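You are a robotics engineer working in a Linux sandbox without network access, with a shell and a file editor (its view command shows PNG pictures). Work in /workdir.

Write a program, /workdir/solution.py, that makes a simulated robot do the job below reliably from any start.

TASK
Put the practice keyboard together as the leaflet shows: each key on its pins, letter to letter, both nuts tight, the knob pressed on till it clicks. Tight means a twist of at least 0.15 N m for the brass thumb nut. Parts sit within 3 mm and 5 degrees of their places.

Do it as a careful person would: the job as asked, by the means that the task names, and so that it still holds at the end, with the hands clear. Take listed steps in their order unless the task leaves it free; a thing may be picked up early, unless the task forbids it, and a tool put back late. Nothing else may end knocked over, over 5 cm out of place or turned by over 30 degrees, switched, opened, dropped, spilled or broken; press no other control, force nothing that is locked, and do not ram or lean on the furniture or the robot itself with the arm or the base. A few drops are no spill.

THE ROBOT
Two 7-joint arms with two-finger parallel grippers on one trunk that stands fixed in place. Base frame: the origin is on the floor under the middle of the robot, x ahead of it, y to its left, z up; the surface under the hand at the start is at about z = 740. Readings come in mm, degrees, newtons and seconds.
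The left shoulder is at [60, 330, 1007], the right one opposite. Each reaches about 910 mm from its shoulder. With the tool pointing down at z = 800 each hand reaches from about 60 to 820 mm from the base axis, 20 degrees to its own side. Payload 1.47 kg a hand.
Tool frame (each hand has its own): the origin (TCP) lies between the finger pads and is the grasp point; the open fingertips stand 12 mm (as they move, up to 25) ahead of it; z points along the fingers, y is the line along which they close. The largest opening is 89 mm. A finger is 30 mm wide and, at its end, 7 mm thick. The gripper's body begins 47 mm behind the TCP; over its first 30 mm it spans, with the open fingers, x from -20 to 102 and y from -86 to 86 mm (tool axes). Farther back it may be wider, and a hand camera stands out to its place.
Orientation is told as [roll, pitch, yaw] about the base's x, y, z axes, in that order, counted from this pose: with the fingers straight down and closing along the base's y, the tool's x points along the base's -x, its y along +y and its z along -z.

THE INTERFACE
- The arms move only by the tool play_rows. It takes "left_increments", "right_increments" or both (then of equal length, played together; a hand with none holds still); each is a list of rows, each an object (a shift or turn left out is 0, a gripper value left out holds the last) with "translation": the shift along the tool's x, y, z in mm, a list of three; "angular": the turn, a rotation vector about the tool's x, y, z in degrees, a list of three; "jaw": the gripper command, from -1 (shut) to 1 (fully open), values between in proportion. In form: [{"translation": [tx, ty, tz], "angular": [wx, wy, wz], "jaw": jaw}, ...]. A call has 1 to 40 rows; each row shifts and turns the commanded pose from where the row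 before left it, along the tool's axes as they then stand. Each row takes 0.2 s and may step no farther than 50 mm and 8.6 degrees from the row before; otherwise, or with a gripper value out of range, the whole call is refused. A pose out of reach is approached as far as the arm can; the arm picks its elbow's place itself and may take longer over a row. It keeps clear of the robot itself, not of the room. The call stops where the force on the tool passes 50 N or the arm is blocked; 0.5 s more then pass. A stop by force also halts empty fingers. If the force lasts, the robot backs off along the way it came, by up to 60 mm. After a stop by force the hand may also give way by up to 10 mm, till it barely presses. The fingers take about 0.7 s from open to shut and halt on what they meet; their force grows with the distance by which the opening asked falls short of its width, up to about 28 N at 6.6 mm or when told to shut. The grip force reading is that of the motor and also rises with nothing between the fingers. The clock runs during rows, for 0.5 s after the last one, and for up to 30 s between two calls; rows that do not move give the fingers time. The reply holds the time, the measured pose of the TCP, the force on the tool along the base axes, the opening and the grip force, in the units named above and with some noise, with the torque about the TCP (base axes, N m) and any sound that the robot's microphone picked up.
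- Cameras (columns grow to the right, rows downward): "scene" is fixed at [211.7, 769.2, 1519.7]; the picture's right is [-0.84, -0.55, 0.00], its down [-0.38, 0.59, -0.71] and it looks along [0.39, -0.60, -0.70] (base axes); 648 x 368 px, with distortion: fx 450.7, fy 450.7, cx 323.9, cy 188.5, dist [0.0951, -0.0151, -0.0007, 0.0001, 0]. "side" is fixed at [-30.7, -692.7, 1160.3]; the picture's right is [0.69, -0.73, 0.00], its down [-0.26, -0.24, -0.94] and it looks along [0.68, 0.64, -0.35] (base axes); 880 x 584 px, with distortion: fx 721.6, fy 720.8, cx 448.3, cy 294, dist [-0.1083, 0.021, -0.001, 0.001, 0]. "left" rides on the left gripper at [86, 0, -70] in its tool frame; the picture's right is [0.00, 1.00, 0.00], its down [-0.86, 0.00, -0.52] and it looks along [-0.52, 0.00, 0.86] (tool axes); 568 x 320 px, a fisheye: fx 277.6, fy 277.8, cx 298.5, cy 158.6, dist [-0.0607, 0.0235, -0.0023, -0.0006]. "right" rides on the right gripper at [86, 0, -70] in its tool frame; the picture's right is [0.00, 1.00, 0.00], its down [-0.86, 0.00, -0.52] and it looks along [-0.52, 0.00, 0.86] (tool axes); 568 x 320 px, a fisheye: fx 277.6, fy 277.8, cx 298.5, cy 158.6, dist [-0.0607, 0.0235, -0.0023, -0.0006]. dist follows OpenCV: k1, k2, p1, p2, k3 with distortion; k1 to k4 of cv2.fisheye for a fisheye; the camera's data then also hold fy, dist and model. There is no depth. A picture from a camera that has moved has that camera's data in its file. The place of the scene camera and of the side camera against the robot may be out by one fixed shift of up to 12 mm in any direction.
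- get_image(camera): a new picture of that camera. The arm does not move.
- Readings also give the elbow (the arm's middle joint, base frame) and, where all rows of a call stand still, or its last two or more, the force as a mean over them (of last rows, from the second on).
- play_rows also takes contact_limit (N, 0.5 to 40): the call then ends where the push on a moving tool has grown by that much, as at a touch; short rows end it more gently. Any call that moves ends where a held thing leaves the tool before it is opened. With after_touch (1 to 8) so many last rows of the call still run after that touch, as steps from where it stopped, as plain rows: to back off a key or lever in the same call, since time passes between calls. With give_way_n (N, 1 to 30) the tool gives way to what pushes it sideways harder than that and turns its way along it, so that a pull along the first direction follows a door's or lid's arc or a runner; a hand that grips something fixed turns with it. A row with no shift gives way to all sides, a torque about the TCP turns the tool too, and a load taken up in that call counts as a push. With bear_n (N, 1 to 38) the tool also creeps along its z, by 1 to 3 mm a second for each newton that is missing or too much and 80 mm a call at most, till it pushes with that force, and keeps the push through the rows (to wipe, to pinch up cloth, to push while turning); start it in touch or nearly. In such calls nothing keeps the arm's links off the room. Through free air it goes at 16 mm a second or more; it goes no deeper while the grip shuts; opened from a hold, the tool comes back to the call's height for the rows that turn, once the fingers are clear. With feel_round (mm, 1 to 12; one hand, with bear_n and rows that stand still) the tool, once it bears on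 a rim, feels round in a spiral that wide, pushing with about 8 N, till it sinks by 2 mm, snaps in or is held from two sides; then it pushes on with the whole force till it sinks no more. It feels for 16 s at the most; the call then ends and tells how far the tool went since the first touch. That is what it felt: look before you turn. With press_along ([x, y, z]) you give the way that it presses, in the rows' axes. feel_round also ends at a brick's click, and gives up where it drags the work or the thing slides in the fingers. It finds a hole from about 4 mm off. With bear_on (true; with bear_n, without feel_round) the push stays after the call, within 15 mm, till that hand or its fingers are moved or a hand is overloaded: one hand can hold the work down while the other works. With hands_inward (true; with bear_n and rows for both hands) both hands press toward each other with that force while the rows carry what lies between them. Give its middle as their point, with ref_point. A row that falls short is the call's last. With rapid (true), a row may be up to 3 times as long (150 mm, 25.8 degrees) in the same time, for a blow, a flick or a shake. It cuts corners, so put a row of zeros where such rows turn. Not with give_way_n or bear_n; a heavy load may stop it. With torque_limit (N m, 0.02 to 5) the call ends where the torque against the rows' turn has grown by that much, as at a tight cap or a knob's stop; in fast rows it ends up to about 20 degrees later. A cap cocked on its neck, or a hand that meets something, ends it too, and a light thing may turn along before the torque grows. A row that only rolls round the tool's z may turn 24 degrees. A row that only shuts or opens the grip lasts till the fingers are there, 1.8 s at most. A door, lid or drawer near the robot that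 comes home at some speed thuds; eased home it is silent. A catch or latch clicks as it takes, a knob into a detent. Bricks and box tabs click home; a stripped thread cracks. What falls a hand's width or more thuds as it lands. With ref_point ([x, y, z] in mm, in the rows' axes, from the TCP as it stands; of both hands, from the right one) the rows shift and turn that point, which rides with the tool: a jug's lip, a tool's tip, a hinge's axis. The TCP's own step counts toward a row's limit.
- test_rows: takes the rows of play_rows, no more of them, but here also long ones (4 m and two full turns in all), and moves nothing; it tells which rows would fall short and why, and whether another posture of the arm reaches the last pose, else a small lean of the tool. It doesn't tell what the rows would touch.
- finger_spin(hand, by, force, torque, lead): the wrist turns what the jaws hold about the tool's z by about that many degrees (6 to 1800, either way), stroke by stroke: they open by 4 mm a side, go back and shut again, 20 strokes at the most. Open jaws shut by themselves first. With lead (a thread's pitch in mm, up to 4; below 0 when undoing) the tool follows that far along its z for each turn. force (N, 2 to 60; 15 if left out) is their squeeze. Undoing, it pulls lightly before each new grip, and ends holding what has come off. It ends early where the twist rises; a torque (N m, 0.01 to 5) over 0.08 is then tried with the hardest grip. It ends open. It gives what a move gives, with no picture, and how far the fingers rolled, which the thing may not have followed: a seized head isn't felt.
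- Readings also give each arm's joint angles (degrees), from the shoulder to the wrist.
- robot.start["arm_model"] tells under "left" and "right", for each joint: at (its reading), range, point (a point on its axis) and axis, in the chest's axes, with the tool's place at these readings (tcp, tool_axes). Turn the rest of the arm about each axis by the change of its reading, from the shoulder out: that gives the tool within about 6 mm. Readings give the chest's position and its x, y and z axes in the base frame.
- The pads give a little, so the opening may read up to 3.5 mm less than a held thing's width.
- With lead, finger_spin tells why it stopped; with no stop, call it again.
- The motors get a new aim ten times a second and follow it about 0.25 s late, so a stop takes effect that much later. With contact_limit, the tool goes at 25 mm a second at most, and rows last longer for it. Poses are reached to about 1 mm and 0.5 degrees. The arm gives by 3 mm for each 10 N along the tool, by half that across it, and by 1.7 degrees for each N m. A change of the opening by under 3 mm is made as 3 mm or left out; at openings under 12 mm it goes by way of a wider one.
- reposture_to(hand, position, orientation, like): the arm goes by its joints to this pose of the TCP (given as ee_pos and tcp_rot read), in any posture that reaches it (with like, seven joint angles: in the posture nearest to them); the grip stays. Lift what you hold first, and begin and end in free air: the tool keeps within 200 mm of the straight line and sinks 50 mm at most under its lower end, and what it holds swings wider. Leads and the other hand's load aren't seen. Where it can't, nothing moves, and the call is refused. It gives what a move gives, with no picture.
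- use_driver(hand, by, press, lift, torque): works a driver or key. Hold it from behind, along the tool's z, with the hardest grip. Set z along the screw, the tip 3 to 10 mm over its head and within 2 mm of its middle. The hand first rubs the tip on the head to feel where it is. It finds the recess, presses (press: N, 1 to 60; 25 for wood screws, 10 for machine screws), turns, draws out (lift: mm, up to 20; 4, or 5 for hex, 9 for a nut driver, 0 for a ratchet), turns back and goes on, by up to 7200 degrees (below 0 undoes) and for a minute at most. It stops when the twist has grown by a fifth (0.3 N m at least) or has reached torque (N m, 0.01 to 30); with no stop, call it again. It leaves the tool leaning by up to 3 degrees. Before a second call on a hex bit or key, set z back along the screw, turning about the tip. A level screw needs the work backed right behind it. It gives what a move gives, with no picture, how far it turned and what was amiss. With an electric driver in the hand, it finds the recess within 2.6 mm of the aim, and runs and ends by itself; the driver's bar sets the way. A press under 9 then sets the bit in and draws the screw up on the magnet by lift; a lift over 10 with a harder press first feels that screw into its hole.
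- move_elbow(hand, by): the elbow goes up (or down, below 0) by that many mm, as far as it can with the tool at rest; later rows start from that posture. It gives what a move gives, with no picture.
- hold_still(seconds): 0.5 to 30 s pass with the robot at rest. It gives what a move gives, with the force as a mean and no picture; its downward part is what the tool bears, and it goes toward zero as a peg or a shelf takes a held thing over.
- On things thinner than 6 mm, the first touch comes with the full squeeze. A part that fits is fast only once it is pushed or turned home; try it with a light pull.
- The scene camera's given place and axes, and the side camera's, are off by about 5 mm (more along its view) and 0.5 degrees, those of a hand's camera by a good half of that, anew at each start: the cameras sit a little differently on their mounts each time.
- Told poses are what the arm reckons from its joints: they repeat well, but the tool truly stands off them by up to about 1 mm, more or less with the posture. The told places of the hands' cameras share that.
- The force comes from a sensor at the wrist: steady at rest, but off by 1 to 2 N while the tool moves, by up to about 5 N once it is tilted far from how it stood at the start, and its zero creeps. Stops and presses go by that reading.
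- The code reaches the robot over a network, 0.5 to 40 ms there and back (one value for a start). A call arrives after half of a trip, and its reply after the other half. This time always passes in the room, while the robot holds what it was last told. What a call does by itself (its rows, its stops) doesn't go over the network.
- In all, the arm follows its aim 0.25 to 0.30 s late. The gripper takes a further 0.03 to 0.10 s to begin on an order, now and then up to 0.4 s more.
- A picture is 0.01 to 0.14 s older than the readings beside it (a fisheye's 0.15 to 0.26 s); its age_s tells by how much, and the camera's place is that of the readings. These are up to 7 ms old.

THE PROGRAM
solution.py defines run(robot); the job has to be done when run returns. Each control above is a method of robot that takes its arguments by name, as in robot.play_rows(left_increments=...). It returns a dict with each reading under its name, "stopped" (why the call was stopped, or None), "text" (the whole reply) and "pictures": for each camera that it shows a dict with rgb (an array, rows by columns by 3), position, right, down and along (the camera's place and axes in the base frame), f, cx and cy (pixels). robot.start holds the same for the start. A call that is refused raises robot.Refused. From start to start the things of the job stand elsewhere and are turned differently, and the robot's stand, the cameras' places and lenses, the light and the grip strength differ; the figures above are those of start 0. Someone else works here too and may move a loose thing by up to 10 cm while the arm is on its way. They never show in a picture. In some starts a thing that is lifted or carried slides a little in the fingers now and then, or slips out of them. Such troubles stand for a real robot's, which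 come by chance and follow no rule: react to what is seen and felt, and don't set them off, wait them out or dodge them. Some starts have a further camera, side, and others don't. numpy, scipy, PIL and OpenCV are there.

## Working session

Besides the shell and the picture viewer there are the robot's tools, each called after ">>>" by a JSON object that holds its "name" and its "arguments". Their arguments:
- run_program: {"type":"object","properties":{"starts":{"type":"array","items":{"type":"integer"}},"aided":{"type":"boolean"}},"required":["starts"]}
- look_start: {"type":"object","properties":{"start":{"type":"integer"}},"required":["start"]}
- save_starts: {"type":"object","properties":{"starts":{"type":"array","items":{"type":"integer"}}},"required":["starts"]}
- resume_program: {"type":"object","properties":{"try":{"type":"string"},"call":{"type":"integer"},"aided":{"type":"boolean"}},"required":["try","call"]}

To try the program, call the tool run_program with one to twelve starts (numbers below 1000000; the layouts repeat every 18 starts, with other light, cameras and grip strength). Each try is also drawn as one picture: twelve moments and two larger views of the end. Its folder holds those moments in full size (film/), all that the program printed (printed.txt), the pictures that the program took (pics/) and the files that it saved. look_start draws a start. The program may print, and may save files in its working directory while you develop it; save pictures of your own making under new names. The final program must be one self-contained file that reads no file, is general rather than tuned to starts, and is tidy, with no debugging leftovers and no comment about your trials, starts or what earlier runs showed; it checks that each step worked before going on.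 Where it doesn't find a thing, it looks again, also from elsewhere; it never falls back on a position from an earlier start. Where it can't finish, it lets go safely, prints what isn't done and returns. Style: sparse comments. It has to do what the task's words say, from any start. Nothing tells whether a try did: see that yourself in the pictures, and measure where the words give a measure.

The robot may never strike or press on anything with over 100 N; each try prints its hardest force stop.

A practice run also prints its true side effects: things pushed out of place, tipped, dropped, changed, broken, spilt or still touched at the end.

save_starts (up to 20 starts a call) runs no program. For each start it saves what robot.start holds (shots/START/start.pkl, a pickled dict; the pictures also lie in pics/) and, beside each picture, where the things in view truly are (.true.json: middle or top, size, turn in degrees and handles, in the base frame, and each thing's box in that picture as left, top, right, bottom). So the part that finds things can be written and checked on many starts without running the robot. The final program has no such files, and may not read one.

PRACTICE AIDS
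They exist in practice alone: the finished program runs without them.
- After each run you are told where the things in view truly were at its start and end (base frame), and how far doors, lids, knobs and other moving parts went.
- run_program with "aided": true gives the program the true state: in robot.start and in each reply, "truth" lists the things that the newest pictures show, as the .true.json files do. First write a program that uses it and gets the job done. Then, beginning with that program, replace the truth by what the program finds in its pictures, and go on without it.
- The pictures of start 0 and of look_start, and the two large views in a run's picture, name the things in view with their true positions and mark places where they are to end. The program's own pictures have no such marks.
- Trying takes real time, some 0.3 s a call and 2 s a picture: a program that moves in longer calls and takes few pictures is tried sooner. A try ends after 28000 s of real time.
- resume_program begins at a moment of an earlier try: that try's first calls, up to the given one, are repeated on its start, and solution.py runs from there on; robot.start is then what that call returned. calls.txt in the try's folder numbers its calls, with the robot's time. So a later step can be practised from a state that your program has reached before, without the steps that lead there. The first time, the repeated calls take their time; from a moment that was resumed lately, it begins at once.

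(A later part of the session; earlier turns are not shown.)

View /tmp/sc0.png

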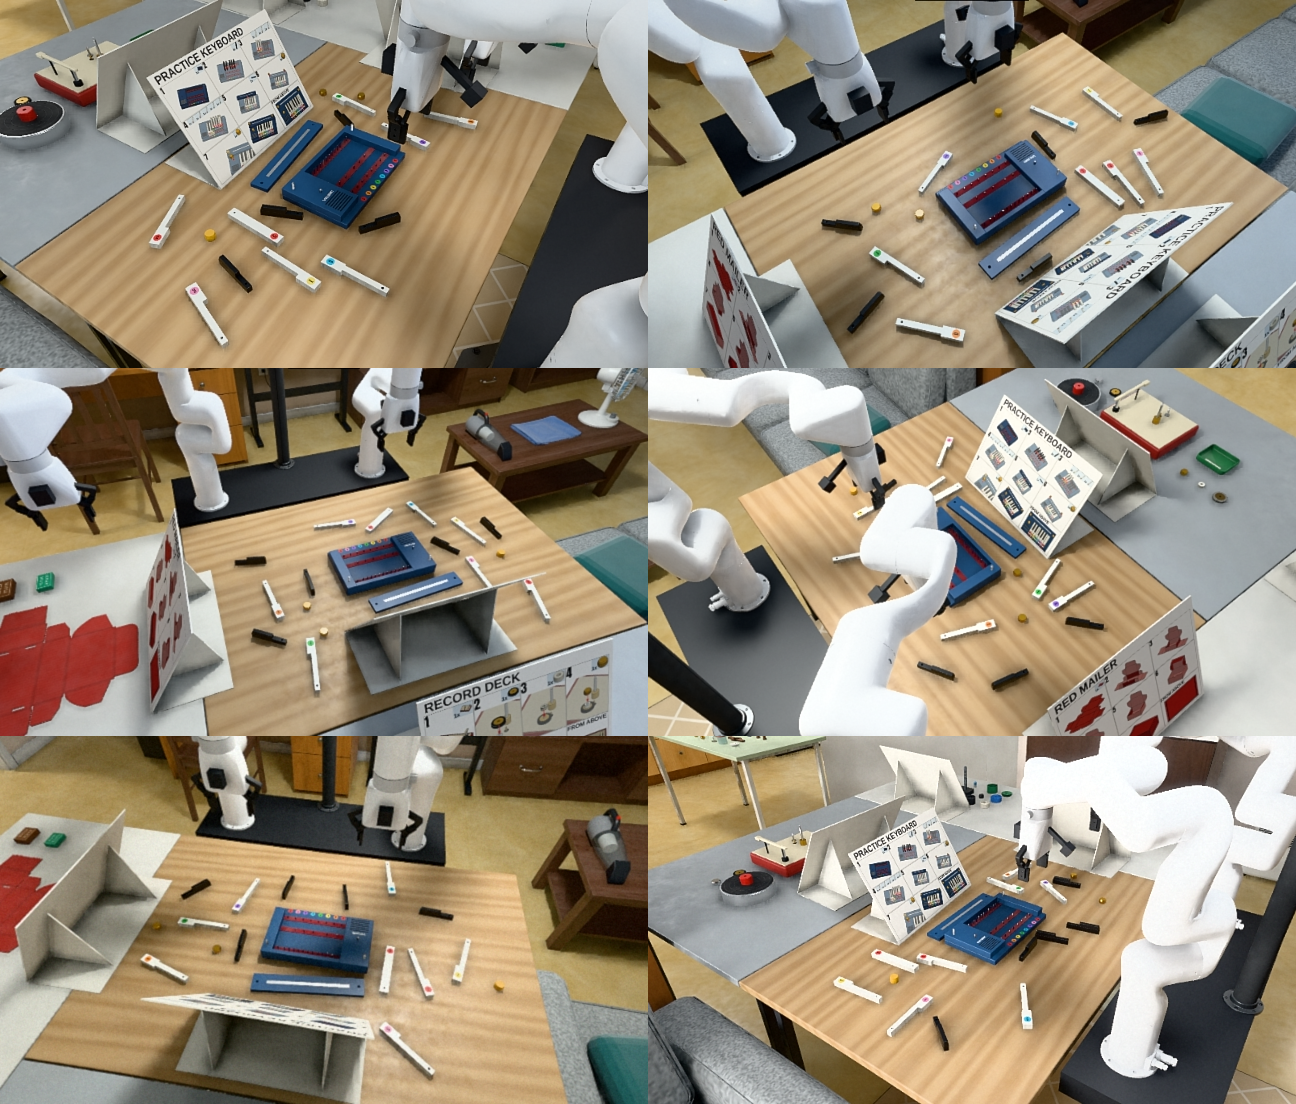

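View /tmp/sc1.png

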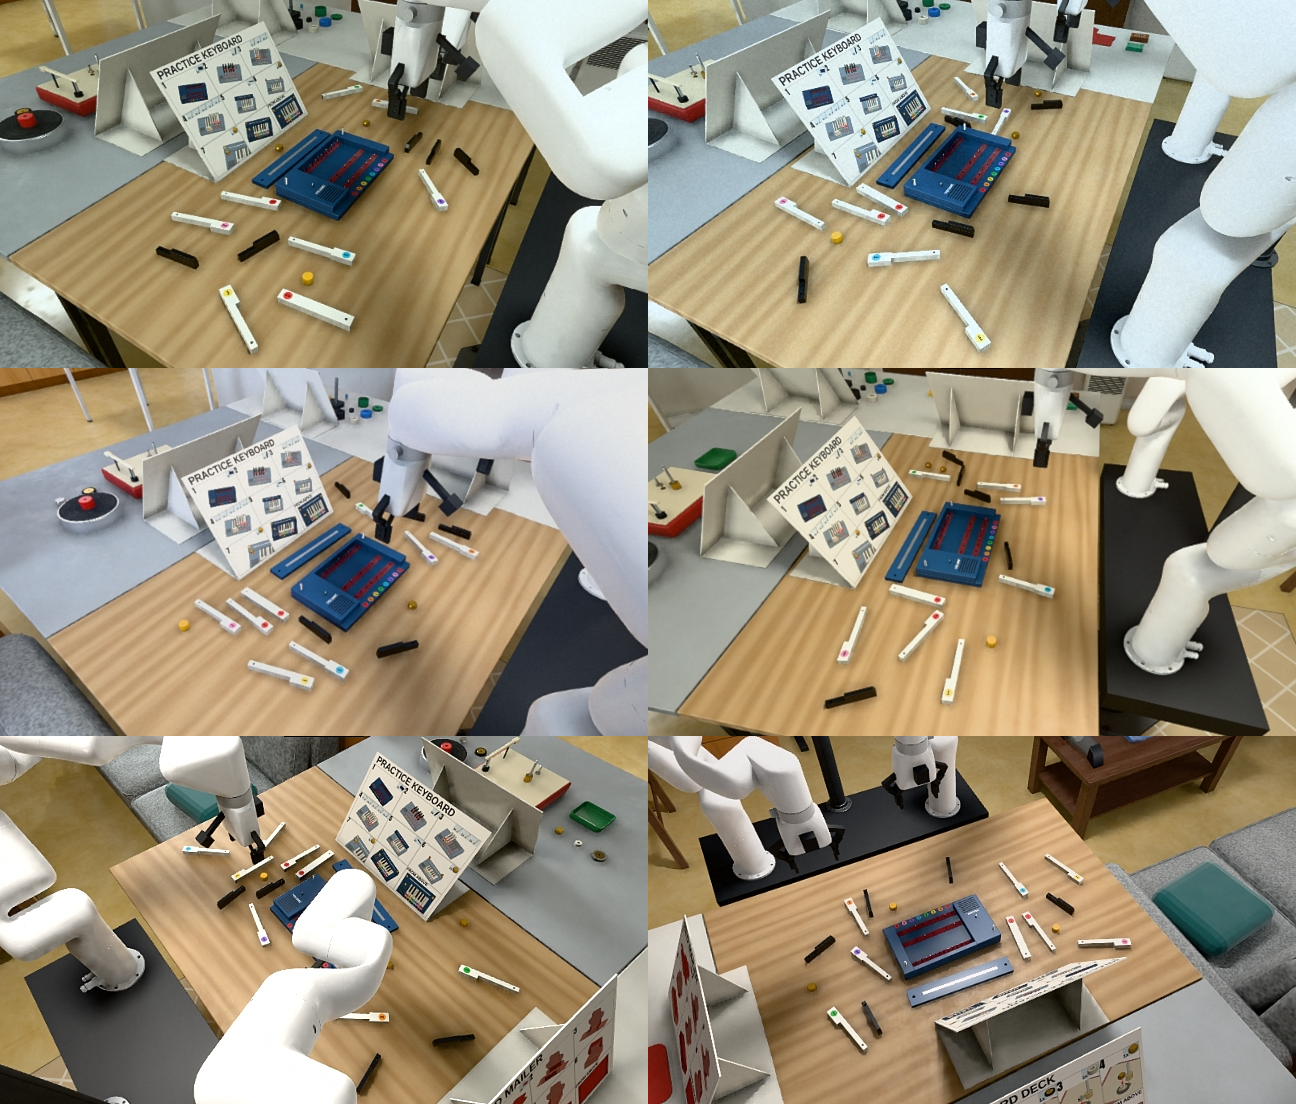

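View /tmp/sc2.png

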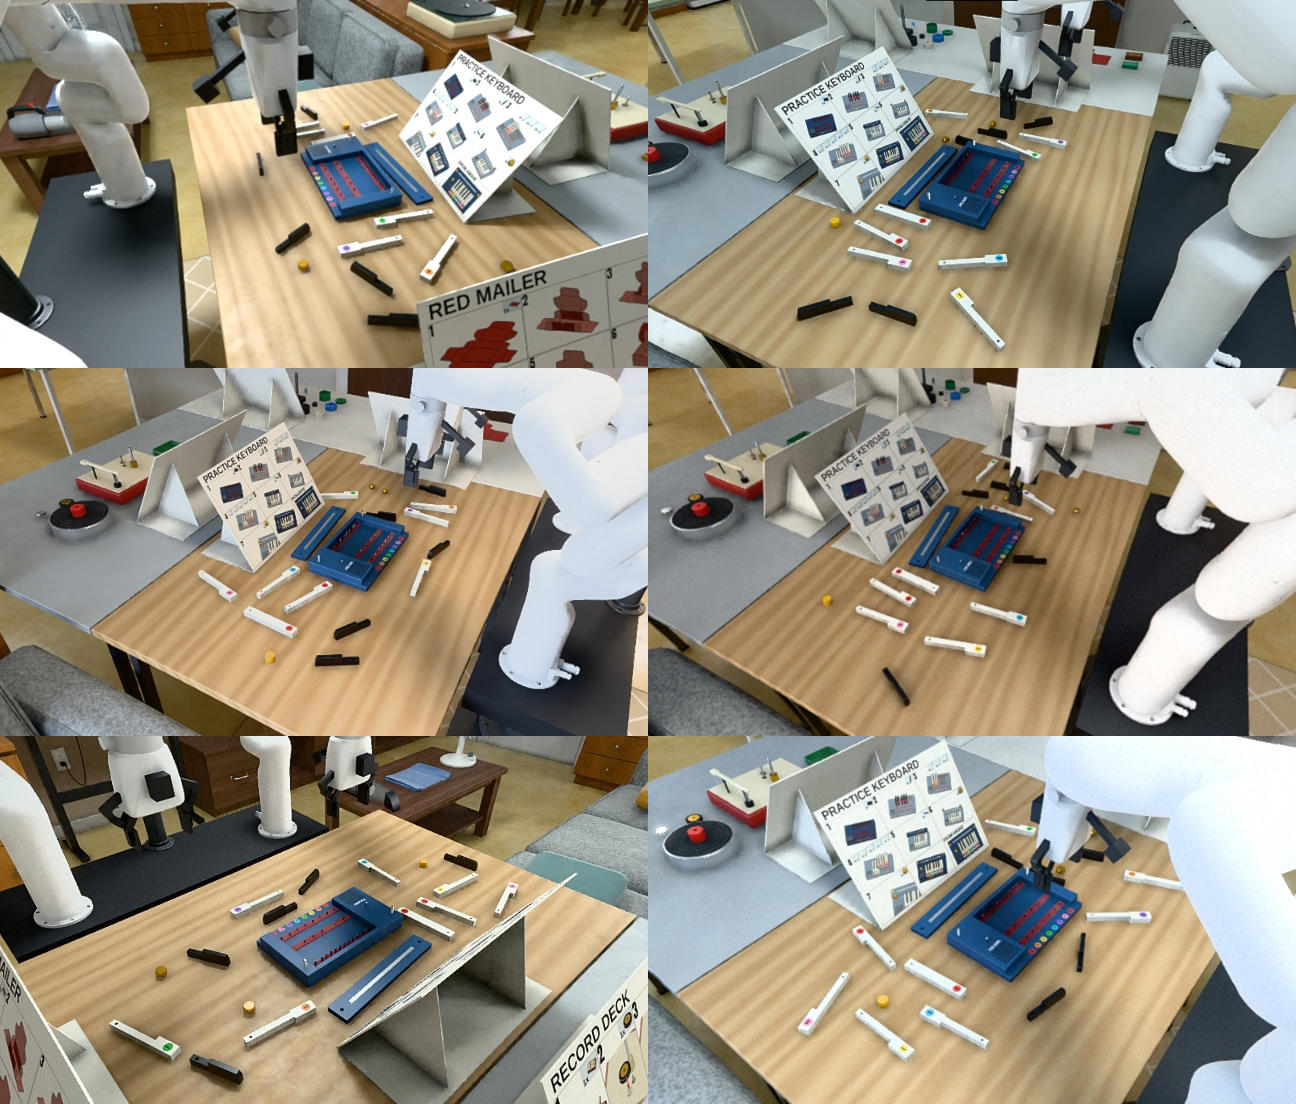

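```bash
cd /workdir; cat > /tmp/t.py <<'E'
import pickle,json,glob
import numpy as np
import matplotlib
E
python3 /tmp/t.py; python3 -c "
import pickle,json,glob
import numpy as np
for s in range(18):
    d=pickle.load(open(f'shots/{s}/start.pkl','rb'))
    P=d['pictures']
    print(s,d['left_ee_pos'],d['left_tcp_rot'],d['right_ee_pos'],d['right_tcp_rot'],d['chest position'],list(P), P['left']['f'],P['left']['cx'],P['left']['cy'],P['left']['rgb'].shape, P['left']['dist'], P['right']['f'])
names=set()
for s in range(18):
    T={}
    for f in glob.glob(f'shots/{s}/pics/*.true.json'):
        for t in json.load(open(f))['things']:
            T[(t['name'],tuple(t['centre']))]=t
            names.add(t['name'])
    print(s,len(T),' | '.join(f\"{k[0].replace(' piano key','').replace('note ','').replace('brass thumb ','')} {int(k[1][0])},{int(k[1][1])},{int(t['yaw'])}\" for k,t in sorted(T.items())), set(t['foot_top_z'][0] for t in T.values()))
print(names)
"
```

```text
0 [432.9, 163.6, 1066.4] [0.0, 0.0, -0.1] [429.7, -171.3, 1001.6] [0.0, 0.0, 0.0] [0.0, 0.1, 1007.0] ['scene', 'right', 'left', 'side'] 277.6 298.5 158.6 (320, 568, 3) [-0.0607  0.0235 -0.0023 -0.0006] 277.6
1 [440.5, 141.4, 1040.9] [0.1, 0.0, -0.2] [429.5, -172.8, 1048.3] [-0.1, -0.1, -0.1] [0.1, -0.0, 1007.0] ['scene', 'right', 'left', 'side'] 277.6 298.5 158.6 (320, 568, 3) [-0.0607  0.0235 -0.0023 -0.0006] 277.6
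2 [397.6, 237.9, 1061.7] [-0.2, 0.0, 0.2] [463.2, -652.4, 1061.8] [0.0, 0.0, 0.0] [-0.0, 0.1, 1006.8] ['scene', 'right', 'left', 'side'] 277.6 298.5 158.6 (320, 568, 3) [-0.0607  0.0235 -0.0023 -0.0006] 277.6
3 [423.6, 186.8, 1040.4] [0.0, 0.0, 0.0] [353.7, -168.7, 1093.1] [0.0, 0.0, 0.0] [-0.0, -0.3, 1007.0] ['scene', 'right', 'left', 'side'] 277.6 298.5 158.6 (320, 568, 3) [-0.0607  0.0235 -0.0023 -0.0006] 277.6
4 [462.3, 224.4, 1038.0] [0.2, 0.0, 0.0] [434.9, -159.5, 1064.8] [0.0, -0.1, -0.1] [-0.0, 0.1, 1007.0] ['scene', 'right', 'left', 'side'] 277.6 298.5 158.6 (320, 568, 3) [-0.0607  0.0235 -0.0023 -0.0006] 277.6
5 [447.2, 121.4, 1008.4] [-0.2, -0.2, 0.1] [407.7, -219.0, 1034.6] [0.0, 0.0, -0.1] [-0.1, -0.0, 1006.9] ['scene', 'right', 'left', 'side'] 277.6 298.5 158.6 (320, 568, 3) [-0.0607  0.0235 -0.0023 -0.0006] 277.6
6 [419.2, 196.3, 1064.8] [0.0, -0.1, 0.0] [450.9, -101.4, 1011.2] [0.0, 0.1, -0.1] [0.1, -0.1, 1006.8] ['scene', 'right', 'left', 'side'] 277.6 298.5 158.6 (320, 568, 3) [-0.0607  0.0235 -0.0023 -0.0006] 277.6
7 [450.4, 106.5, 1049.6] [0.0, 0.0, -0.1] [417.3, -201.1, 1065.6] [-0.1, -0.1, -0.1] [0.1, 0.2, 1007.0] ['scene', 'right', 'left', 'side'] 277.6 298.5 158.6 (320, 568, 3) [-0.0607  0.0235 -0.0023 -0.0006] 277.6
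8 [434.8, 157.2, 1048.2] [0.0, 0.0, -0.1] [402.0, -228.1, 1031.1] [0.1, 0.1, -0.1] [0.0, 0.1, 1007.1] ['scene', 'right', 'left', 'side'] 277.6 298.5 158.6 (320, 568, 3) [-0.0607  0.0235 -0.0023 -0.0006] 277.6
9 [376.9, 105.5, 1090.3] [-0.1, 0.0, 0.0] [343.5, -612.3, 1014.0] [0.1, 0.0, 0.0] [0.1, 0.1, 1007.1] ['scene', 'right', 'left', 'side'] 277.6 298.5 158.6 (320, 568, 3) [-0.0607  0.0235 -0.0023 -0.0006] 277.6
10 [466.1, 260.9, 1007.7] [0.0, -0.1, 0.0] [442.9, -133.7, 987.4] [0.0, 0.0, -0.1] [-0.0, -0.2, 1007.1] ['scene', 'right', 'left', 'side'] 277.6 298.5 158.6 (320, 568, 3) [-0.0607  0.0235 -0.0023 -0.0006] 277.6
11 [369.9, 130.4, 1094.1] [0.0, -0.1, 0.1] [432.0, -165.8, 1058.2] [0.0, -0.1, -0.1] [-0.1, 0.2, 1007.0] ['scene', 'right', 'left', 'side'] 277.6 298.5 158.6 (320, 568, 3) [-0.0607  0.0235 -0.0023 -0.0006] 277.6
12 [471.5, 434.0, 1029.1] [0.0, 0.0, -0.1] [382.7, -83.1, 1095.4] [0.0, -0.1, -0.1] [0.0, -0.0, 1006.9] ['scene', 'right', 'left', 'side'] 277.6 298.5 158.6 (320, 568, 3) [-0.0607  0.0235 -0.0023 -0.0006] 277.6
13 [449.9, 109.2, 1053.0] [0.0, 0.0, 0.0] [420.8, -192.3, 1073.9] [0.0, -0.1, -0.1] [-0.1, 0.1, 1006.9] ['scene', 'right', 'left', 'side'] 277.6 298.5 158.6 (320, 568, 3) [-0.0607  0.0235 -0.0023 -0.0006] 277.6
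14 [401.4, 231.0, 1096.8] [0.0, 0.0, 0.0] [449.8, -110.2, 1018.1] [0.0, 0.1, -0.1] [0.1, 0.3, 1007.0] ['scene', 'right', 'left', 'side'] 277.6 298.5 158.6 (320, 568, 3) [-0.0607  0.0235 -0.0023 -0.0006] 277.6
15 [447.8, 117.4, 1022.3] [0.0, 0.0, -0.1] [420.8, -192.4, 1087.4] [0.0, 0.0, 0.0] [0.1, 0.0, 1006.8] ['scene', 'right', 'left', 'side'] 277.6 298.5 158.6 (320, 568, 3) [-0.0607  0.0235 -0.0023 -0.0006] 277.6
16 [487.0, 221.8, 1003.1] [-0.1, -0.1, 0.2] [423.0, -187.5, 1050.0] [-0.1, -0.1, 0.0] [-0.0, 0.0, 1007.1] ['scene', 'right', 'left', 'side'] 277.6 298.5 158.6 (320, 568, 3) [-0.0607  0.0235 -0.0023 -0.0006] 277.6
17 [442.2, 137.8, 1049.4] [-0.1, 0.0, 0.0] [406.6, -221.1, 1073.2] [-0.1, 0.0, -0.1] [-0.0, -0.2, 1006.9] ['scene', 'right', 'left', 'side'] 277.6 298.5 158.6 (320, 568, 3) [-0.0607  0.0235 -0.0023 -0.0006] 277.6
0 16 black 476,138,-36 | black 662,419,77 | black 683,232,113 | black 684,-383,-149 | black 751,-158,-119 | nut 772,-297,18 | nut 884,-251,121 | high c 710,297,-93 | low c 885,386,-158 | a 572,-186,-97 | b 644,514,71 | d 497,-327,-81 | e 576,349,-94 | f 768,-241,82 | g 453,291,90 | top panel 800,43,-84 {740.0}
1 16 black 416,-296,134 | black 529,283,-95 | black 643,602,160 | black 646,-353,-163 | black 792,14,179 | nut 423,-203,82 | nut 507,-125,42 | high c 721,305,-87 | low c 752,362,-102 | a 421,-18,-156 | b 768,446,-113 | d 761,-261,131 | e 514,538,-90 | f 594,-246,-70 | g 466,379,111 | top panel 723,65,-88 {740.0}
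2 16 black 431,-257,166 | black 549,573,-87 | black 576,-103,87 | black 576,378,-57 | black 733,-268,-37 | nut 665,-138,-54 | nut 765,-120,81 | high c 380,227,32 | low c 855,506,-109 | a 352,64,172 | b 723,415,-93 | d 606,-228,95 | e 536,494,-76 | f 848,-180,-103 | g 400,385,-79 | top panel 719,194,-87 {740.0}
3 16 black 345,-188,31 | black 481,-318,-102 | black 539,337,-75 | black 572,433,-77 | black 741,-321,-138 | nut 619,-206,20 | nut 706,-83,163 | high c 705,295,-90 | low c 685,343,-83 | a 778,-235,-94 | b 832,456,129 | d 477,-147,69 | e 511,387,-89 | f 762,-154,-71 | g 370,250,67 | top panel 740,112,-82 {740.0}
4 16 black 382,-51,85 | black 391,141,103 | black 415,426,-5 | black 450,-339,-127 | black 637,-129,-85 | nut 613,-392,26 | nut 660,-192,158 | high c 642,292,-94 | low c 633,381,110 | a 442,-172,79 | b 849,352,-35 | d 747,-303,-18 | e 573,492,77 | f 585,-260,-1 | g 281,275,100 | top panel 728,87,-83 {740.0}
5 16 black 359,-69,-77 | black 412,36,106 | black 440,127,5 | black 444,532,-126 | black 530,-297,102 | nut 376,-256,-59 | nut 533,-361,-120 | high c 724,391,96 | low c 607,324,102 | a 538,-217,59 | b 540,529,2 | d 722,-278,171 | e 716,536,97 | f 704,-161,-94 | g 328,333,-146 | top panel 710,86,-90 {740.0}
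6 16 black 358,-139,52 | black 448,-136,4 | black 517,-159,180 | black 634,404,-17 | black 760,518,-83 | nut 682,-181,148 | nut 827,71,-171 | high c 445,475,97 | low c 751,290,-75 | a 394,19,-137 | b 792,415,-74 | d 653,-324,97 | e 552,562,64 | f 852,-321,-33 | g 517,341,-81 | top panel 770,80,-91 {740.0}
7 16 black 377,73,-75 | black 482,-376,-59 | black 501,237,-83 | black 692,-155,-104 | black 704,493,39 | nut 511,-176,45 | nut 533,-440,3 | high c 703,230,-100 | low c 723,284,-89 | a 576,-219,7 | b 841,350,84 | d 770,-361,-127 | e 381,428,-120 | f 698,-210,-88 | g 554,358,122 | top panel 735,30,-88 {740.0}
8 16 black 363,201,147 | black 459,-286,-85 | black 545,282,-93 | black 609,-273,-77 | black 879,-256,-114 | nut 403,64,-145 | nut 663,-338,-179 | high c 696,305,-88 | low c 700,353,-91 | a 504,-150,-116 | b 759,409,-85 | d 433,-223,-92 | e 523,422,-67 | f 706,-193,74 | g 486,340,-83 | top panel 745,59,-93 {740.0}
9 16 black 432,106,-163 | black 579,-153,-109 | black 661,-254,2 | black 684,598,-62 | black 719,-359,61 | nut 735,-283,12 | nut 796,-297,98 | high c 639,308,-97 | low c 592,419,-22 | a 426,-158,-77 | b 749,451,-172 | d 518,-222,-85 | e 493,489,-176 | f 771,-228,89 | g 367,208,-99 | top panel 715,119,-92 {740.0}
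10 16 black 395,-292,-73 | black 418,-21,16 | black 418,348,-81 | black 529,301,-89 | black 609,-365,-119 | nut 628,-117,-6 | nut 894,-157,-14 | high c 696,289,-87 | low c 679,340,-92 | a 425,215,-16 | b 656,478,-68 | d 467,-178,49 | e 533,402,-89 | f 801,-316,-156 | g 453,555,-134 | top panel 737,102,-100 {740.0}
11 16 black 351,220,71 | black 365,-61,81 | black 464,-240,-157 | black 627,467,109 | black 727,-181,95 | nut 412,2,154 | nut 572,-294,34 | high c 678,289,-99 | low c 688,352,-88 | a 576,-126,-66 | b 807,502,156 | d 402,-108,-86 | e 510,551,108 | f 732,-248,-74 | g 477,385,93 | top panel 733,76,-95 {740.0}
12 16 black 409,338,-7 | black 416,12,117 | black 538,-253,68 | black 538,-152,-151 | black 642,593,14 | nut 415,-69,58 | nut 823,-214,-84 | high c 658,387,93 | low c 540,626,-53 | a 577,-65,-93 | b 850,448,-75 | d 705,-148,-57 | e 574,505,-86 | f 692,-15,-97 | g 575,449,-90 | top panel 767,177,-87 {740.0}
13 16 black 516,-342,-48 | black 553,475,-87 | black 633,-224,-89 | black 672,-135,85 | black 680,517,135 | nut 654,-281,-52 | nut 754,-129,-174 | high c 686,232,-90 | low c 700,305,-98 | a 474,-250,-88 | b 659,371,-82 | d 827,-276,104 | e 397,414,64 | f 523,-167,-104 | g 464,293,-60 | top panel 722,53,-91 {740.0}
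14 16 black 378,15,165 | black 436,541,123 | black 451,434,150 | black 516,-308,-97 | black 602,-64,-75 | nut 658,-224,-2 | nut 711,-230,-125 | high c 641,512,-92 | low c 607,386,-21 | a 473,-134,88 | b 847,471,-102 | d 474,-203,-72 | e 377,164,8 | f 795,-114,-58 | g 709,376,-11 | top panel 733,105,95 {740.0}
15 16 black 417,70,115 | black 537,572,-113 | black 644,-239,96 | black 654,-385,106 | black 717,-153,-76 | nut 364,-229,-109 | nut 606,-187,5 | high c 674,297,88 | low c 708,357,-95 | a 498,-214,67 | b 678,446,-85 | d 553,-106,89 | e 471,427,-72 | f 753,-315,-5 | g 420,288,-82 | top panel 731,96,-81 {740.0}
16 16 black 374,195,-159 | black 427,53,0 | black 446,-163,118 | black 589,583,95 | black 701,-302,114 | nut 418,-260,151 | nut 627,-182,-155 | high c 695,284,-85 | low c 702,357,-80 | a 356,36,-3 | b 775,511,-163 | d 699,-160,173 | e 647,478,-6 | f 554,-361,109 | g 467,371,-93 | top panel 744,83,-85 {740.0}
17 16 black 392,192,-12 | black 408,25,26 | black 577,-290,-70 | black 608,-143,106 | black 733,-141,90 | nut 597,-196,-30 | nut 613,-395,-108 | high c 616,284,-85 | low c 782,306,78 | a 397,-129,-51 | b 753,468,-162 | d 385,-305,109 | e 605,449,-90 | f 815,-270,-72 | g 505,351,97 | top panel 744,58,-87 {740.0}
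{'top panel', 'note a piano key', 'note d piano key', 'low c piano key', 'high c piano key', 'note b piano key', 'note g piano key', 'note f piano key', 'black piano key', 'brass thumb nut', 'note e piano key'}Traceback (most recent call last):
  File "/tmp/t.py", line 3, in <module>
    import matplotlib
ModuleNotFoundError: No module named 'matplotlib'
```

```bash
mkdir -p /workdir/dev && cd /workdir/dev && cat > xlib.py <<'E'
import math
import numpy as np
import cv2
from scipy.spatial.transform import Rotation as Rot

R0 = np.diag([-1.0, 1.0, -1.0])
def rot(roll=0, pitch=0, yaw=0):
    return Rot.from_euler('xyz', [roll, pitch, yaw], degrees=True).as_matrix() @ R0

class X:
    def __init__(s, robot):
        s.r = robot; s.last = robot.start; s.n = 0
    def pose(s, h):
        return np.array(s.last[h + '_ee_pos']), rot(*s.last[h + '_tcp_rot'])
    def rows(s, p, R, q, Q, step=45, turn=8, jaw=None):
        w = Rot.from_matrix(R.T @ Q).as_rotvec(degrees=True)
        n = max(1, math.ceil(np.linalg.norm(q - p) / step), math.ceil(np.linalg.norm(w) / turn))
        out = []
        for i in range(n):
            Ri = R @ Rot.from_rotvec(w * i / n, degrees=True).as_matrix()
            row = {'translation': (Ri.T @ (q - p) / n).tolist(), 'angular': (w / n).tolist()}
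            if jaw is not None: row['jaw'] = jaw
            out.append(row)
        return out
    def play(s, h, rows, **k):
        for i in range(0, len(rows), 40):
            s.last = s.r.play_rows(**{h + '_increments': rows[i:i + 40]}, **k)
            if s.last['stopped']: break
        return s.last
    def go(s, h, q, Q=None, step=45, turn=8, jaw=None, **k):
        p, R = s.pose(h)
        if Q is None: Q = R
        q = np.array(q, float)
        s.play(h, s.rows(p, R, q, Q, step, turn, jaw), **k)
        s.show(h, 'go %s' % np.round(q, 1))
        return s.last
    def jaw(s, h, mm):
        s.play(h, [{'jaw': float(np.clip(mm / 44.5 - 1, -1, 1))}])
        s.show(h, 'jaw %s' % mm)
    def show(s, h, t=''):
        L = s.last
        print(h[0], t, 't', L['time'], L[h + '_ee_pos'], L[h + '_tcp_rot'], 'F', L[h + '_ft_force'], 'M', L[h+'_moment'], 'w', L[h + '_gripper_width'], L[h + '_finger_force'], L['stopped'] or '')
    def pic(s, c):
        s.last = s.r.get_image(camera=c)
        return s.last['pictures'][c]
    def look(s, h, at, dist, yaw=0, tilt=0):
        # camera looks at `at` from dist, its axis tilted by `tilt` from straight down
        Q = rot(0, 31.2 - tilt, yaw)
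        along = Q @ np.array([-0.518, 0, 0.855])
        c = np.array(at, float) - along * dist
        s.go(h, c - Q @ np.array([86, 0, -70.0]), Q)
        return s.pic(h)
E
cat > e1.py <<'E'
def run(robot):
    x = X(robot)
    x.go('right', [400, -330, 1050])
    print(x.last['text']); print(x.last.keys(), x.last['pictures'].keys())
    x.look('left', [650, 50, 750], 300)
    print(x.last['text'])
    x.look('left', [650, 50, 750], 200)
    x.look('left', [650, 120, 750], 150)
    x.look('left', [650, -20, 750], 150)
    x.look('left', [690, 30, 760], 170, tilt=31)
    x.look('left', [600, 30, 760], 170, tilt=31)
    x.go('left', [690, 30, 830], rot()); x.pic('left')
    x.go('left', [720, 40, 950], rot(0,-15,0)); x.pic('left')
    x.go('left', [760, 140, 960], rot(0,-25,0)); x.pic('left')
    x.go('left', [760, -40, 960], rot(0,-25,0)); x.pic('left')
    x.go('left', [760, -40, 880], rot(0,-25,0)); x.pic('left')
    x.go('left', [760, 140, 880], rot(0,-25,0)); x.pic('left')
    x.go('left', [600, 300, 950], rot())
    x.look('left', [576, 349, 750], 160)
    x.look('left', [700, 270, 750], 160)
    x.look('left', [800, 400, 750], 160, tilt=31)
    x.look('left', [476, 138, 750], 160)
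    x.look('right', [772, -270, 750], 160, tilt=31)
    x.look('right', [540, -250, 750], 200)
    print(x.last['text'])
E
cat xlib.py e1.py > ../solution.py
```

```text
(no output)
```

>>> {"name": "run_program", "arguments": {"starts": [0]}}

```text
start 0: the program crashed; ended at 3 s after 3 calls; force stops 0; side effects: none; picture: runs/002_start0/film.png
truly, at the start (base frame, mm): low c piano key middle [885.0, 386.0, 748.0], turned -158.0 degrees; black piano key middle [683.0, 232.0, 753.0], turned 113.0 degrees; note d piano key middle [497.0, -327.0, 748.0], turned -81.0 degrees; black piano key middle [476.0, 138.0, 753.0], turned -36.0 degrees; note e piano key middle [576.0, 349.0, 748.0], turned -94.0 degrees; note f piano key middle [768.0, -241.0, 748.0], turned 82.0 degrees; black piano key middle [684.0, -383.0, 753.0], turned -149.0 degrees; note g piano key middle [453.0, 291.0, 748.0], turned 90.0 degrees; black piano key middle [662.0, 419.0, 753.0], turned 77.0 degrees; note a piano key middle [572.0, -186.0, 748.0], turned -97.0 degrees; black piano key middle [751.0, -158.0, 753.0], turned -119.0 degrees; note b piano key middle [644.0, 514.0, 748.0], turned 71.0 degrees; high c piano key middle [710.0, 297.0, 748.0], turned -93.0 degrees; top panel middle [800.0, 43.0, 746.0], turned -84.0 degrees; brass thumb nut middle [884.0, -251.0, 748.0], turned 121.0 degrees; brass thumb nut middle [772.0, -297.0, 748.0], turned 18.0 degrees
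truly, at the end (base frame, mm): low c piano key middle [885.0, 386.0, 748.0], turned -158.0 degrees; black piano key middle [683.0, 232.0, 753.0], turned 113.0 degrees; note d piano key middle [497.0, -327.0, 748.0], turned -81.0 degrees; black piano key middle [476.0, 138.0, 753.0], turned -36.0 degrees; note e piano key middle [576.0, 349.0, 748.0], turned -94.0 degrees; note f piano key middle [768.0, -241.0, 748.0], turned 82.0 degrees; black piano key middle [684.0, -383.0, 753.0], turned -149.0 degrees; note g piano key middle [453.0, 291.0, 748.0], turned 90.0 degrees; black piano key middle [662.0, 419.0, 753.0], turned 77.0 degrees; note a piano key middle [572.0, -186.0, 748.0], turned -97.0 degrees; black piano key middle [751.0, -158.0, 753.0], turned -119.0 degrees; note b piano key middle [644.0, 514.0, 748.0], turned 71.0 degrees; high c piano key middle [710.0, 297.0, 748.0], turned -93.0 degrees; top panel middle [800.0, 43.0, 746.0], turned -84.0 degrees; brass thumb nut middle [884.0, -251.0, 748.0], turned 121.0 degrees; brass thumb nut middle [772.0, -297.0, 748.0], turned 18.0 degrees
r go [ 400. -330. 1050.] t 1.4 [400.0, -329.8, 1050.0] [0.1, -0.1, 0.0] F [-0.3, -0.3, 0.0] M [0.06, -0.03, 0.01] w 88.9 0.0 
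time: 1.4
left_ee_pos: [432.9, 163.7, 1066.4]
left_tcp_rot: [0.0, 0.0, -0.1]
left_ft_force: [0.0, 0.0, -0.2]
left_moment: [0.01, 0.0, 0.0]
left_gripper_width: 88.9
left_finger_force: 0.0
left_joint angles: [39.7, -14.2, -13.7, 115.0, -3.4, 78.9, -153.0]
left_elbow: [51.0, 354.1, 1304.0]
right_ee_pos: [400.0, -329.8, 1050.0]
right_tcp_rot: [0.1, -0.1, 0.0]
right_ft_force: [-0.3, -0.3, 0.0]
right_moment: [0.06, -0.03, 0.01]
right_gripper_width: 88.9
right_finger_force: 0.0
right_joint angles: [66.0, -45.7, -45.7, 127.1, -30.8, 88.5, -148.8]
right_elbow: [19.0, -513.9, 1237.9]
right joints allow a turn about the tool's z of: [360.0, -70.0]
chest position: [0.0, 0.2, 1007.0]
chest axes: [[1.0, -0.0001, 0.0], [0.0001, 1.0, -0.0001], [0.0, 0.0001, 1.0]]
dict_keys(['stopped', 'text', 'time', 'left_ee_pos', 'left_tcp_rot', 'left_ft_force', 'left_moment', 'left_gripper_width', 'left_finger_force', 'left_joint angles', 'left_elbow', 'right_ee_pos', 'right_tcp_rot', 'right_ft_force', 'right_moment', 'right_gripper_width', 'right_finger_force', 'right_joint angles', 'right_elbow', "right joints allow a turn about the tool's z of", 'chest position', 'chest axes', 'pictures']) dict_keys([])
l go [687.2  50.  945.5] t 3.1 [603.3, 87.5, 985.4] [-0.1, 20.9, 0.2] F [0.2, 0.3, -0.3] M [-0.06, 0.04, 0.02] w 88.9 0.0 
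taken
Traceback (most recent call last):
  File "solution.py", line 59, in run
    x.look('left', [650, 50, 750], 200)
    ~~~~~~^^^^^^^^^^^^^^^^^^^^^^^^^^^^^
  File "solution.py", line 51, in look
    s.go(h, c - Q @ np.array([86, 0, -70.0]), Q)
    ~~~~^^^^^^^^^^^^^^^^^^^^^^^^^^^^^^^^^^^^^^^^
  File "solution.py", line 31, in go
    p, R = s.pose(h)
           ~~~~~~^^^
  File "solution.py", line 14, in pose
    return np.array(s.last[h + '_ee_pos']), rot(*s.last[h + '_tcp_rot'])
                    ~~~~~~^^^^^^^^^^^^^^^
KeyError: 'left_ee_pos'
```

>>> {"name": "run_program", "arguments": {"starts": [0]}}

```text
start 0: the program ran to its end; ended at 34 s after 35 calls; force stops 0; side effects: none; picture: runs/003_start0/film.png
truly, at the start (base frame, mm): low c piano key middle [885.0, 386.0, 748.0], turned -158.0 degrees; black piano key middle [683.0, 232.0, 753.0], turned 113.0 degrees; note d piano key middle [497.0, -327.0, 748.0], turned -81.0 degrees; black piano key middle [476.0, 138.0, 753.0], turned -36.0 degrees; note e piano key middle [576.0, 349.0, 748.0], turned -94.0 degrees; note f piano key middle [768.0, -241.0, 748.0], turned 82.0 degrees; black piano key middle [684.0, -383.0, 753.0], turned -149.0 degrees; note g piano key middle [453.0, 291.0, 748.0], turned 90.0 degrees; black piano key middle [662.0, 419.0, 753.0], turned 77.0 degrees; note a piano key middle [572.0, -186.0, 748.0], turned -97.0 degrees; black piano key middle [751.0, -158.0, 753.0], turned -119.0 degrees; note b piano key middle [644.0, 514.0, 748.0], turned 71.0 degrees; high c piano key middle [710.0, 297.0, 748.0], turned -93.0 degrees; top panel middle [800.0, 43.0, 746.0], turned -84.0 degrees; brass thumb nut middle [884.0, -251.0, 748.0],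 turned 121.0 degrees; brass thumb nut middle [772.0, -297.0, 748.0], turned 18.0 degrees
truly, at the end (base frame, mm): low c piano key middle [885.0, 386.0, 748.0], turned -158.0 degrees; black piano key middle [683.0, 232.0, 753.0], turned 113.0 degrees; note d piano key middle [497.0, -327.0, 748.0], turned -81.0 degrees; black piano key middle [476.0, 138.0, 753.0], turned -36.0 degrees; note e piano key middle [576.0, 349.0, 748.0], turned -94.0 degrees; note f piano key middle [768.0, -241.0, 748.0], turned 82.0 degrees; black piano key middle [684.0, -383.0, 753.0], turned -149.0 degrees; note g piano key middle [453.0, 291.0, 748.0], turned 90.0 degrees; black piano key middle [662.0, 419.0, 753.0], turned 77.0 degrees; note a piano key middle [572.0, -186.0, 748.0], turned -97.0 degrees; black piano key middle [751.0, -158.0, 753.0], turned -119.0 degrees; note b piano key middle [644.0, 514.0, 748.0], turned 71.0 degrees; high c piano key middle [710.0, 297.0, 748.0], turned -93.0 degrees; top panel middle [800.0, 43.0, 746.0], turned -84.0 degrees; brass thumb nut middle [884.0, -251.0, 748.0], turned 121.0 degrees; brass thumb nut middle [772.0, -297.0, 748.0], turned 18.0 degrees
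r go [ 400. -330. 1050.] t 1.4 [400.0, -329.8, 1050.0] [0.1, -0.1, 0.0] F [-0.3, -0.3, 0.0] M [0.06, -0.03, 0.01] w 88.9 0.0  
dict_keys(['stopped', 'text', 'taken', 'pictures'])
l go [600.  80. 920.] t 3.9 [600.6, 80.6, 921.6] [0.0, 0.0, -0.1] F [-0.1, -0.1, 0.0] M [0.01, -0.02, -0.01] w 88.9 0.0  
l go [600. 120. 840.] t 5.8 [599.4, 120.1, 838.6] [0.0, 0.0, -0.1] F [0.1, 0.2, -0.1] M [-0.03, 0.03, 0.0] w 88.9 0.0  
l go [600.   0. 840.] t 7.0 [601.0, 0.2, 839.3] [0.2, 0.0, 0.3] F [0.2, 0.3, -0.1] M [-0.05, 0.03, 0.01] w 88.9 0.0  
l go [660.  40. 830.] t 8.0 [660.0, 38.9, 830.1] [-0.1, 0.1, 0.2] F [-0.1, 0.3, 0.0] M [-0.04, -0.03, 0.0] w 88.9 0.0  
l go [690. 170. 830.] t 9.9 [690.1, 168.8, 830.0] [-0.1, 0.1, -0.1] F [0.1, 0.1, 0.1] M [0.0, 0.01, 0.0] w 88.9 0.0  
l go [720.  40. 950.] t 12.1 [719.3, 41.8, 950.4] [-0.1, -25.0, -0.2] F [-0.1, -0.1, 0.0] M [0.01, 0.0, 0.0] w 88.9 0.2  
l go [790. 160. 950.] t 13.4 [789.5, 160.2, 950.3] [0.0, -30.0, 0.1] F [0.1, -0.4, 0.0] M [0.04, 0.02, 0.01] w 88.9 0.0  
l go [770.   0. 950.] t 15.6 [770.5, 0.9, 949.1] [0.4, -35.2, -0.1] F [0.2, -0.1, 0.2] M [0.01, 0.05, 0.0] w 88.9 0.0  
l go [770.   0. 860.] t 16.6 [770.3, 0.5, 861.0] [-0.4, -35.0, 0.0] F [0.6, 0.5, 0.1] M [-0.05, 0.07, -0.03] w 88.9 0.0  
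l go [790. 160. 860.] t 18.8 [789.2, 157.0, 859.9] [0.2, -30.2, 0.0] F [0.1, -0.1, 0.0] M [0.0, 0.02, 0.01] w 88.9 0.0  
l go [600. 300. 950.] t 21.3 [600.6, 300.8, 950.4] [0.2, 0.0, -0.1] F [0.1, 0.2, 0.1] M [-0.05, 0.02, -0.01] w 88.9 0.1  
l go [613.3 349.  825.5] t 23.4 [612.9, 348.8, 826.9] [-0.1, 31.3, 0.3] F [0.0, 0.4, -0.2] M [-0.06, 0.02, 0.03] w 88.9 0.0  
l go [710.3 270.  816.1] t 25.5 [709.5, 269.9, 814.7] [-0.1, 6.2, -0.2] F [0.1, 0.1, -0.1] M [-0.03, 0.02, 0.01] w 88.9 0.0  
l go [800.2 400.  800.5] t 27.2 [793.2, 392.3, 800.9] [-0.1, -3.1, -0.2] F [0.2, -0.3, -0.2] M [0.04, 0.03, 0.0] w 88.9 0.1  left hand out of reach, approached as far as the arm can: row 4 (row 4: joint 7 at its end (1 is at the shoulder); short by 11.0 mm and 0.0 degrees)
l go [513.3 138.  805.5] t 29.7 [514.2, 136.9, 804.4] [0.4, 30.9, 0.3] F [0.5, 0.4, 0.2] M [-0.04, 0.06, 0.03] w 88.9 0.1  
r go [ 777.7 -270.   801.2] t 32.4 [778.2, -269.9, 803.1] [-0.2, -8.6, -0.1] F [0.0, -1.1, 0.5] M [0.14, 0.0, 0.03] w 88.9 0.1  
r go [ 577.3 -250.   845.5] t 34.0 [576.9, -250.0, 843.1] [0.2, 30.4, 0.4] F [0.3, 0.1, 0.3] M [-0.01, 0.03, 0.0] w 88.9 0.0
```

```bash
cd /workdir; ls runs/003_start0 runs/003_start0/pics | head -70; cat > dev/mont.py <<'E'
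import sys
from PIL import Image
out=sys.argv[1]; cols=int(sys.argv[2]); sc=float(sys.argv[3]); fs=sys.argv[4:]
ims=[Image.open(f).convert('RGB') for f in fs]
w=int(max(i.size[0] for i in ims)*sc); h=int(max(i.size[1] for i in ims)*sc)
W=Image.new('RGB',(w*cols,h*((len(ims)+cols-1)//cols)))
for k,i in enumerate(ims): W.paste(i.resize((int(i.size[0]*sc),int(i.size[1]*sc)),Image.LANCZOS),((k%cols)*w,(k//cols)*h))
W.save(out)
E
cd runs/003_start0/pics; python3 ../../../dev/mont.py /tmp/a.png 2 1.4 $(ls *.png | grep -v ^000 | sed -n 2,7p)
```

```text
runs/003_start0:
calls.txt
film
film.png
pics
printed.txt
solution.py

runs/003_start0/pics:
000_left.json
000_left.png
000_right.json
000_right.png
000_scene.json
000_scene.png
000_side.json
000_side.png
002_left.json
002_left.png
004_left.json
004_left.png
007_left.json
007_left.png
009_left.json
009_left.png
011_left.json
011_left.png
013_left.json
013_left.png
016_left.json
016_left.png
018_left.json
018_left.png
020_left.json
020_left.png
022_left.json
022_left.png
025_left.json
025_left.png
028_left.json
028_left.png
031_left.json
031_left.png
033_left.json
033_left.png
035_left.json
035_left.png
038_right.json
038_right.png
040_right.json
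040_right.png
```

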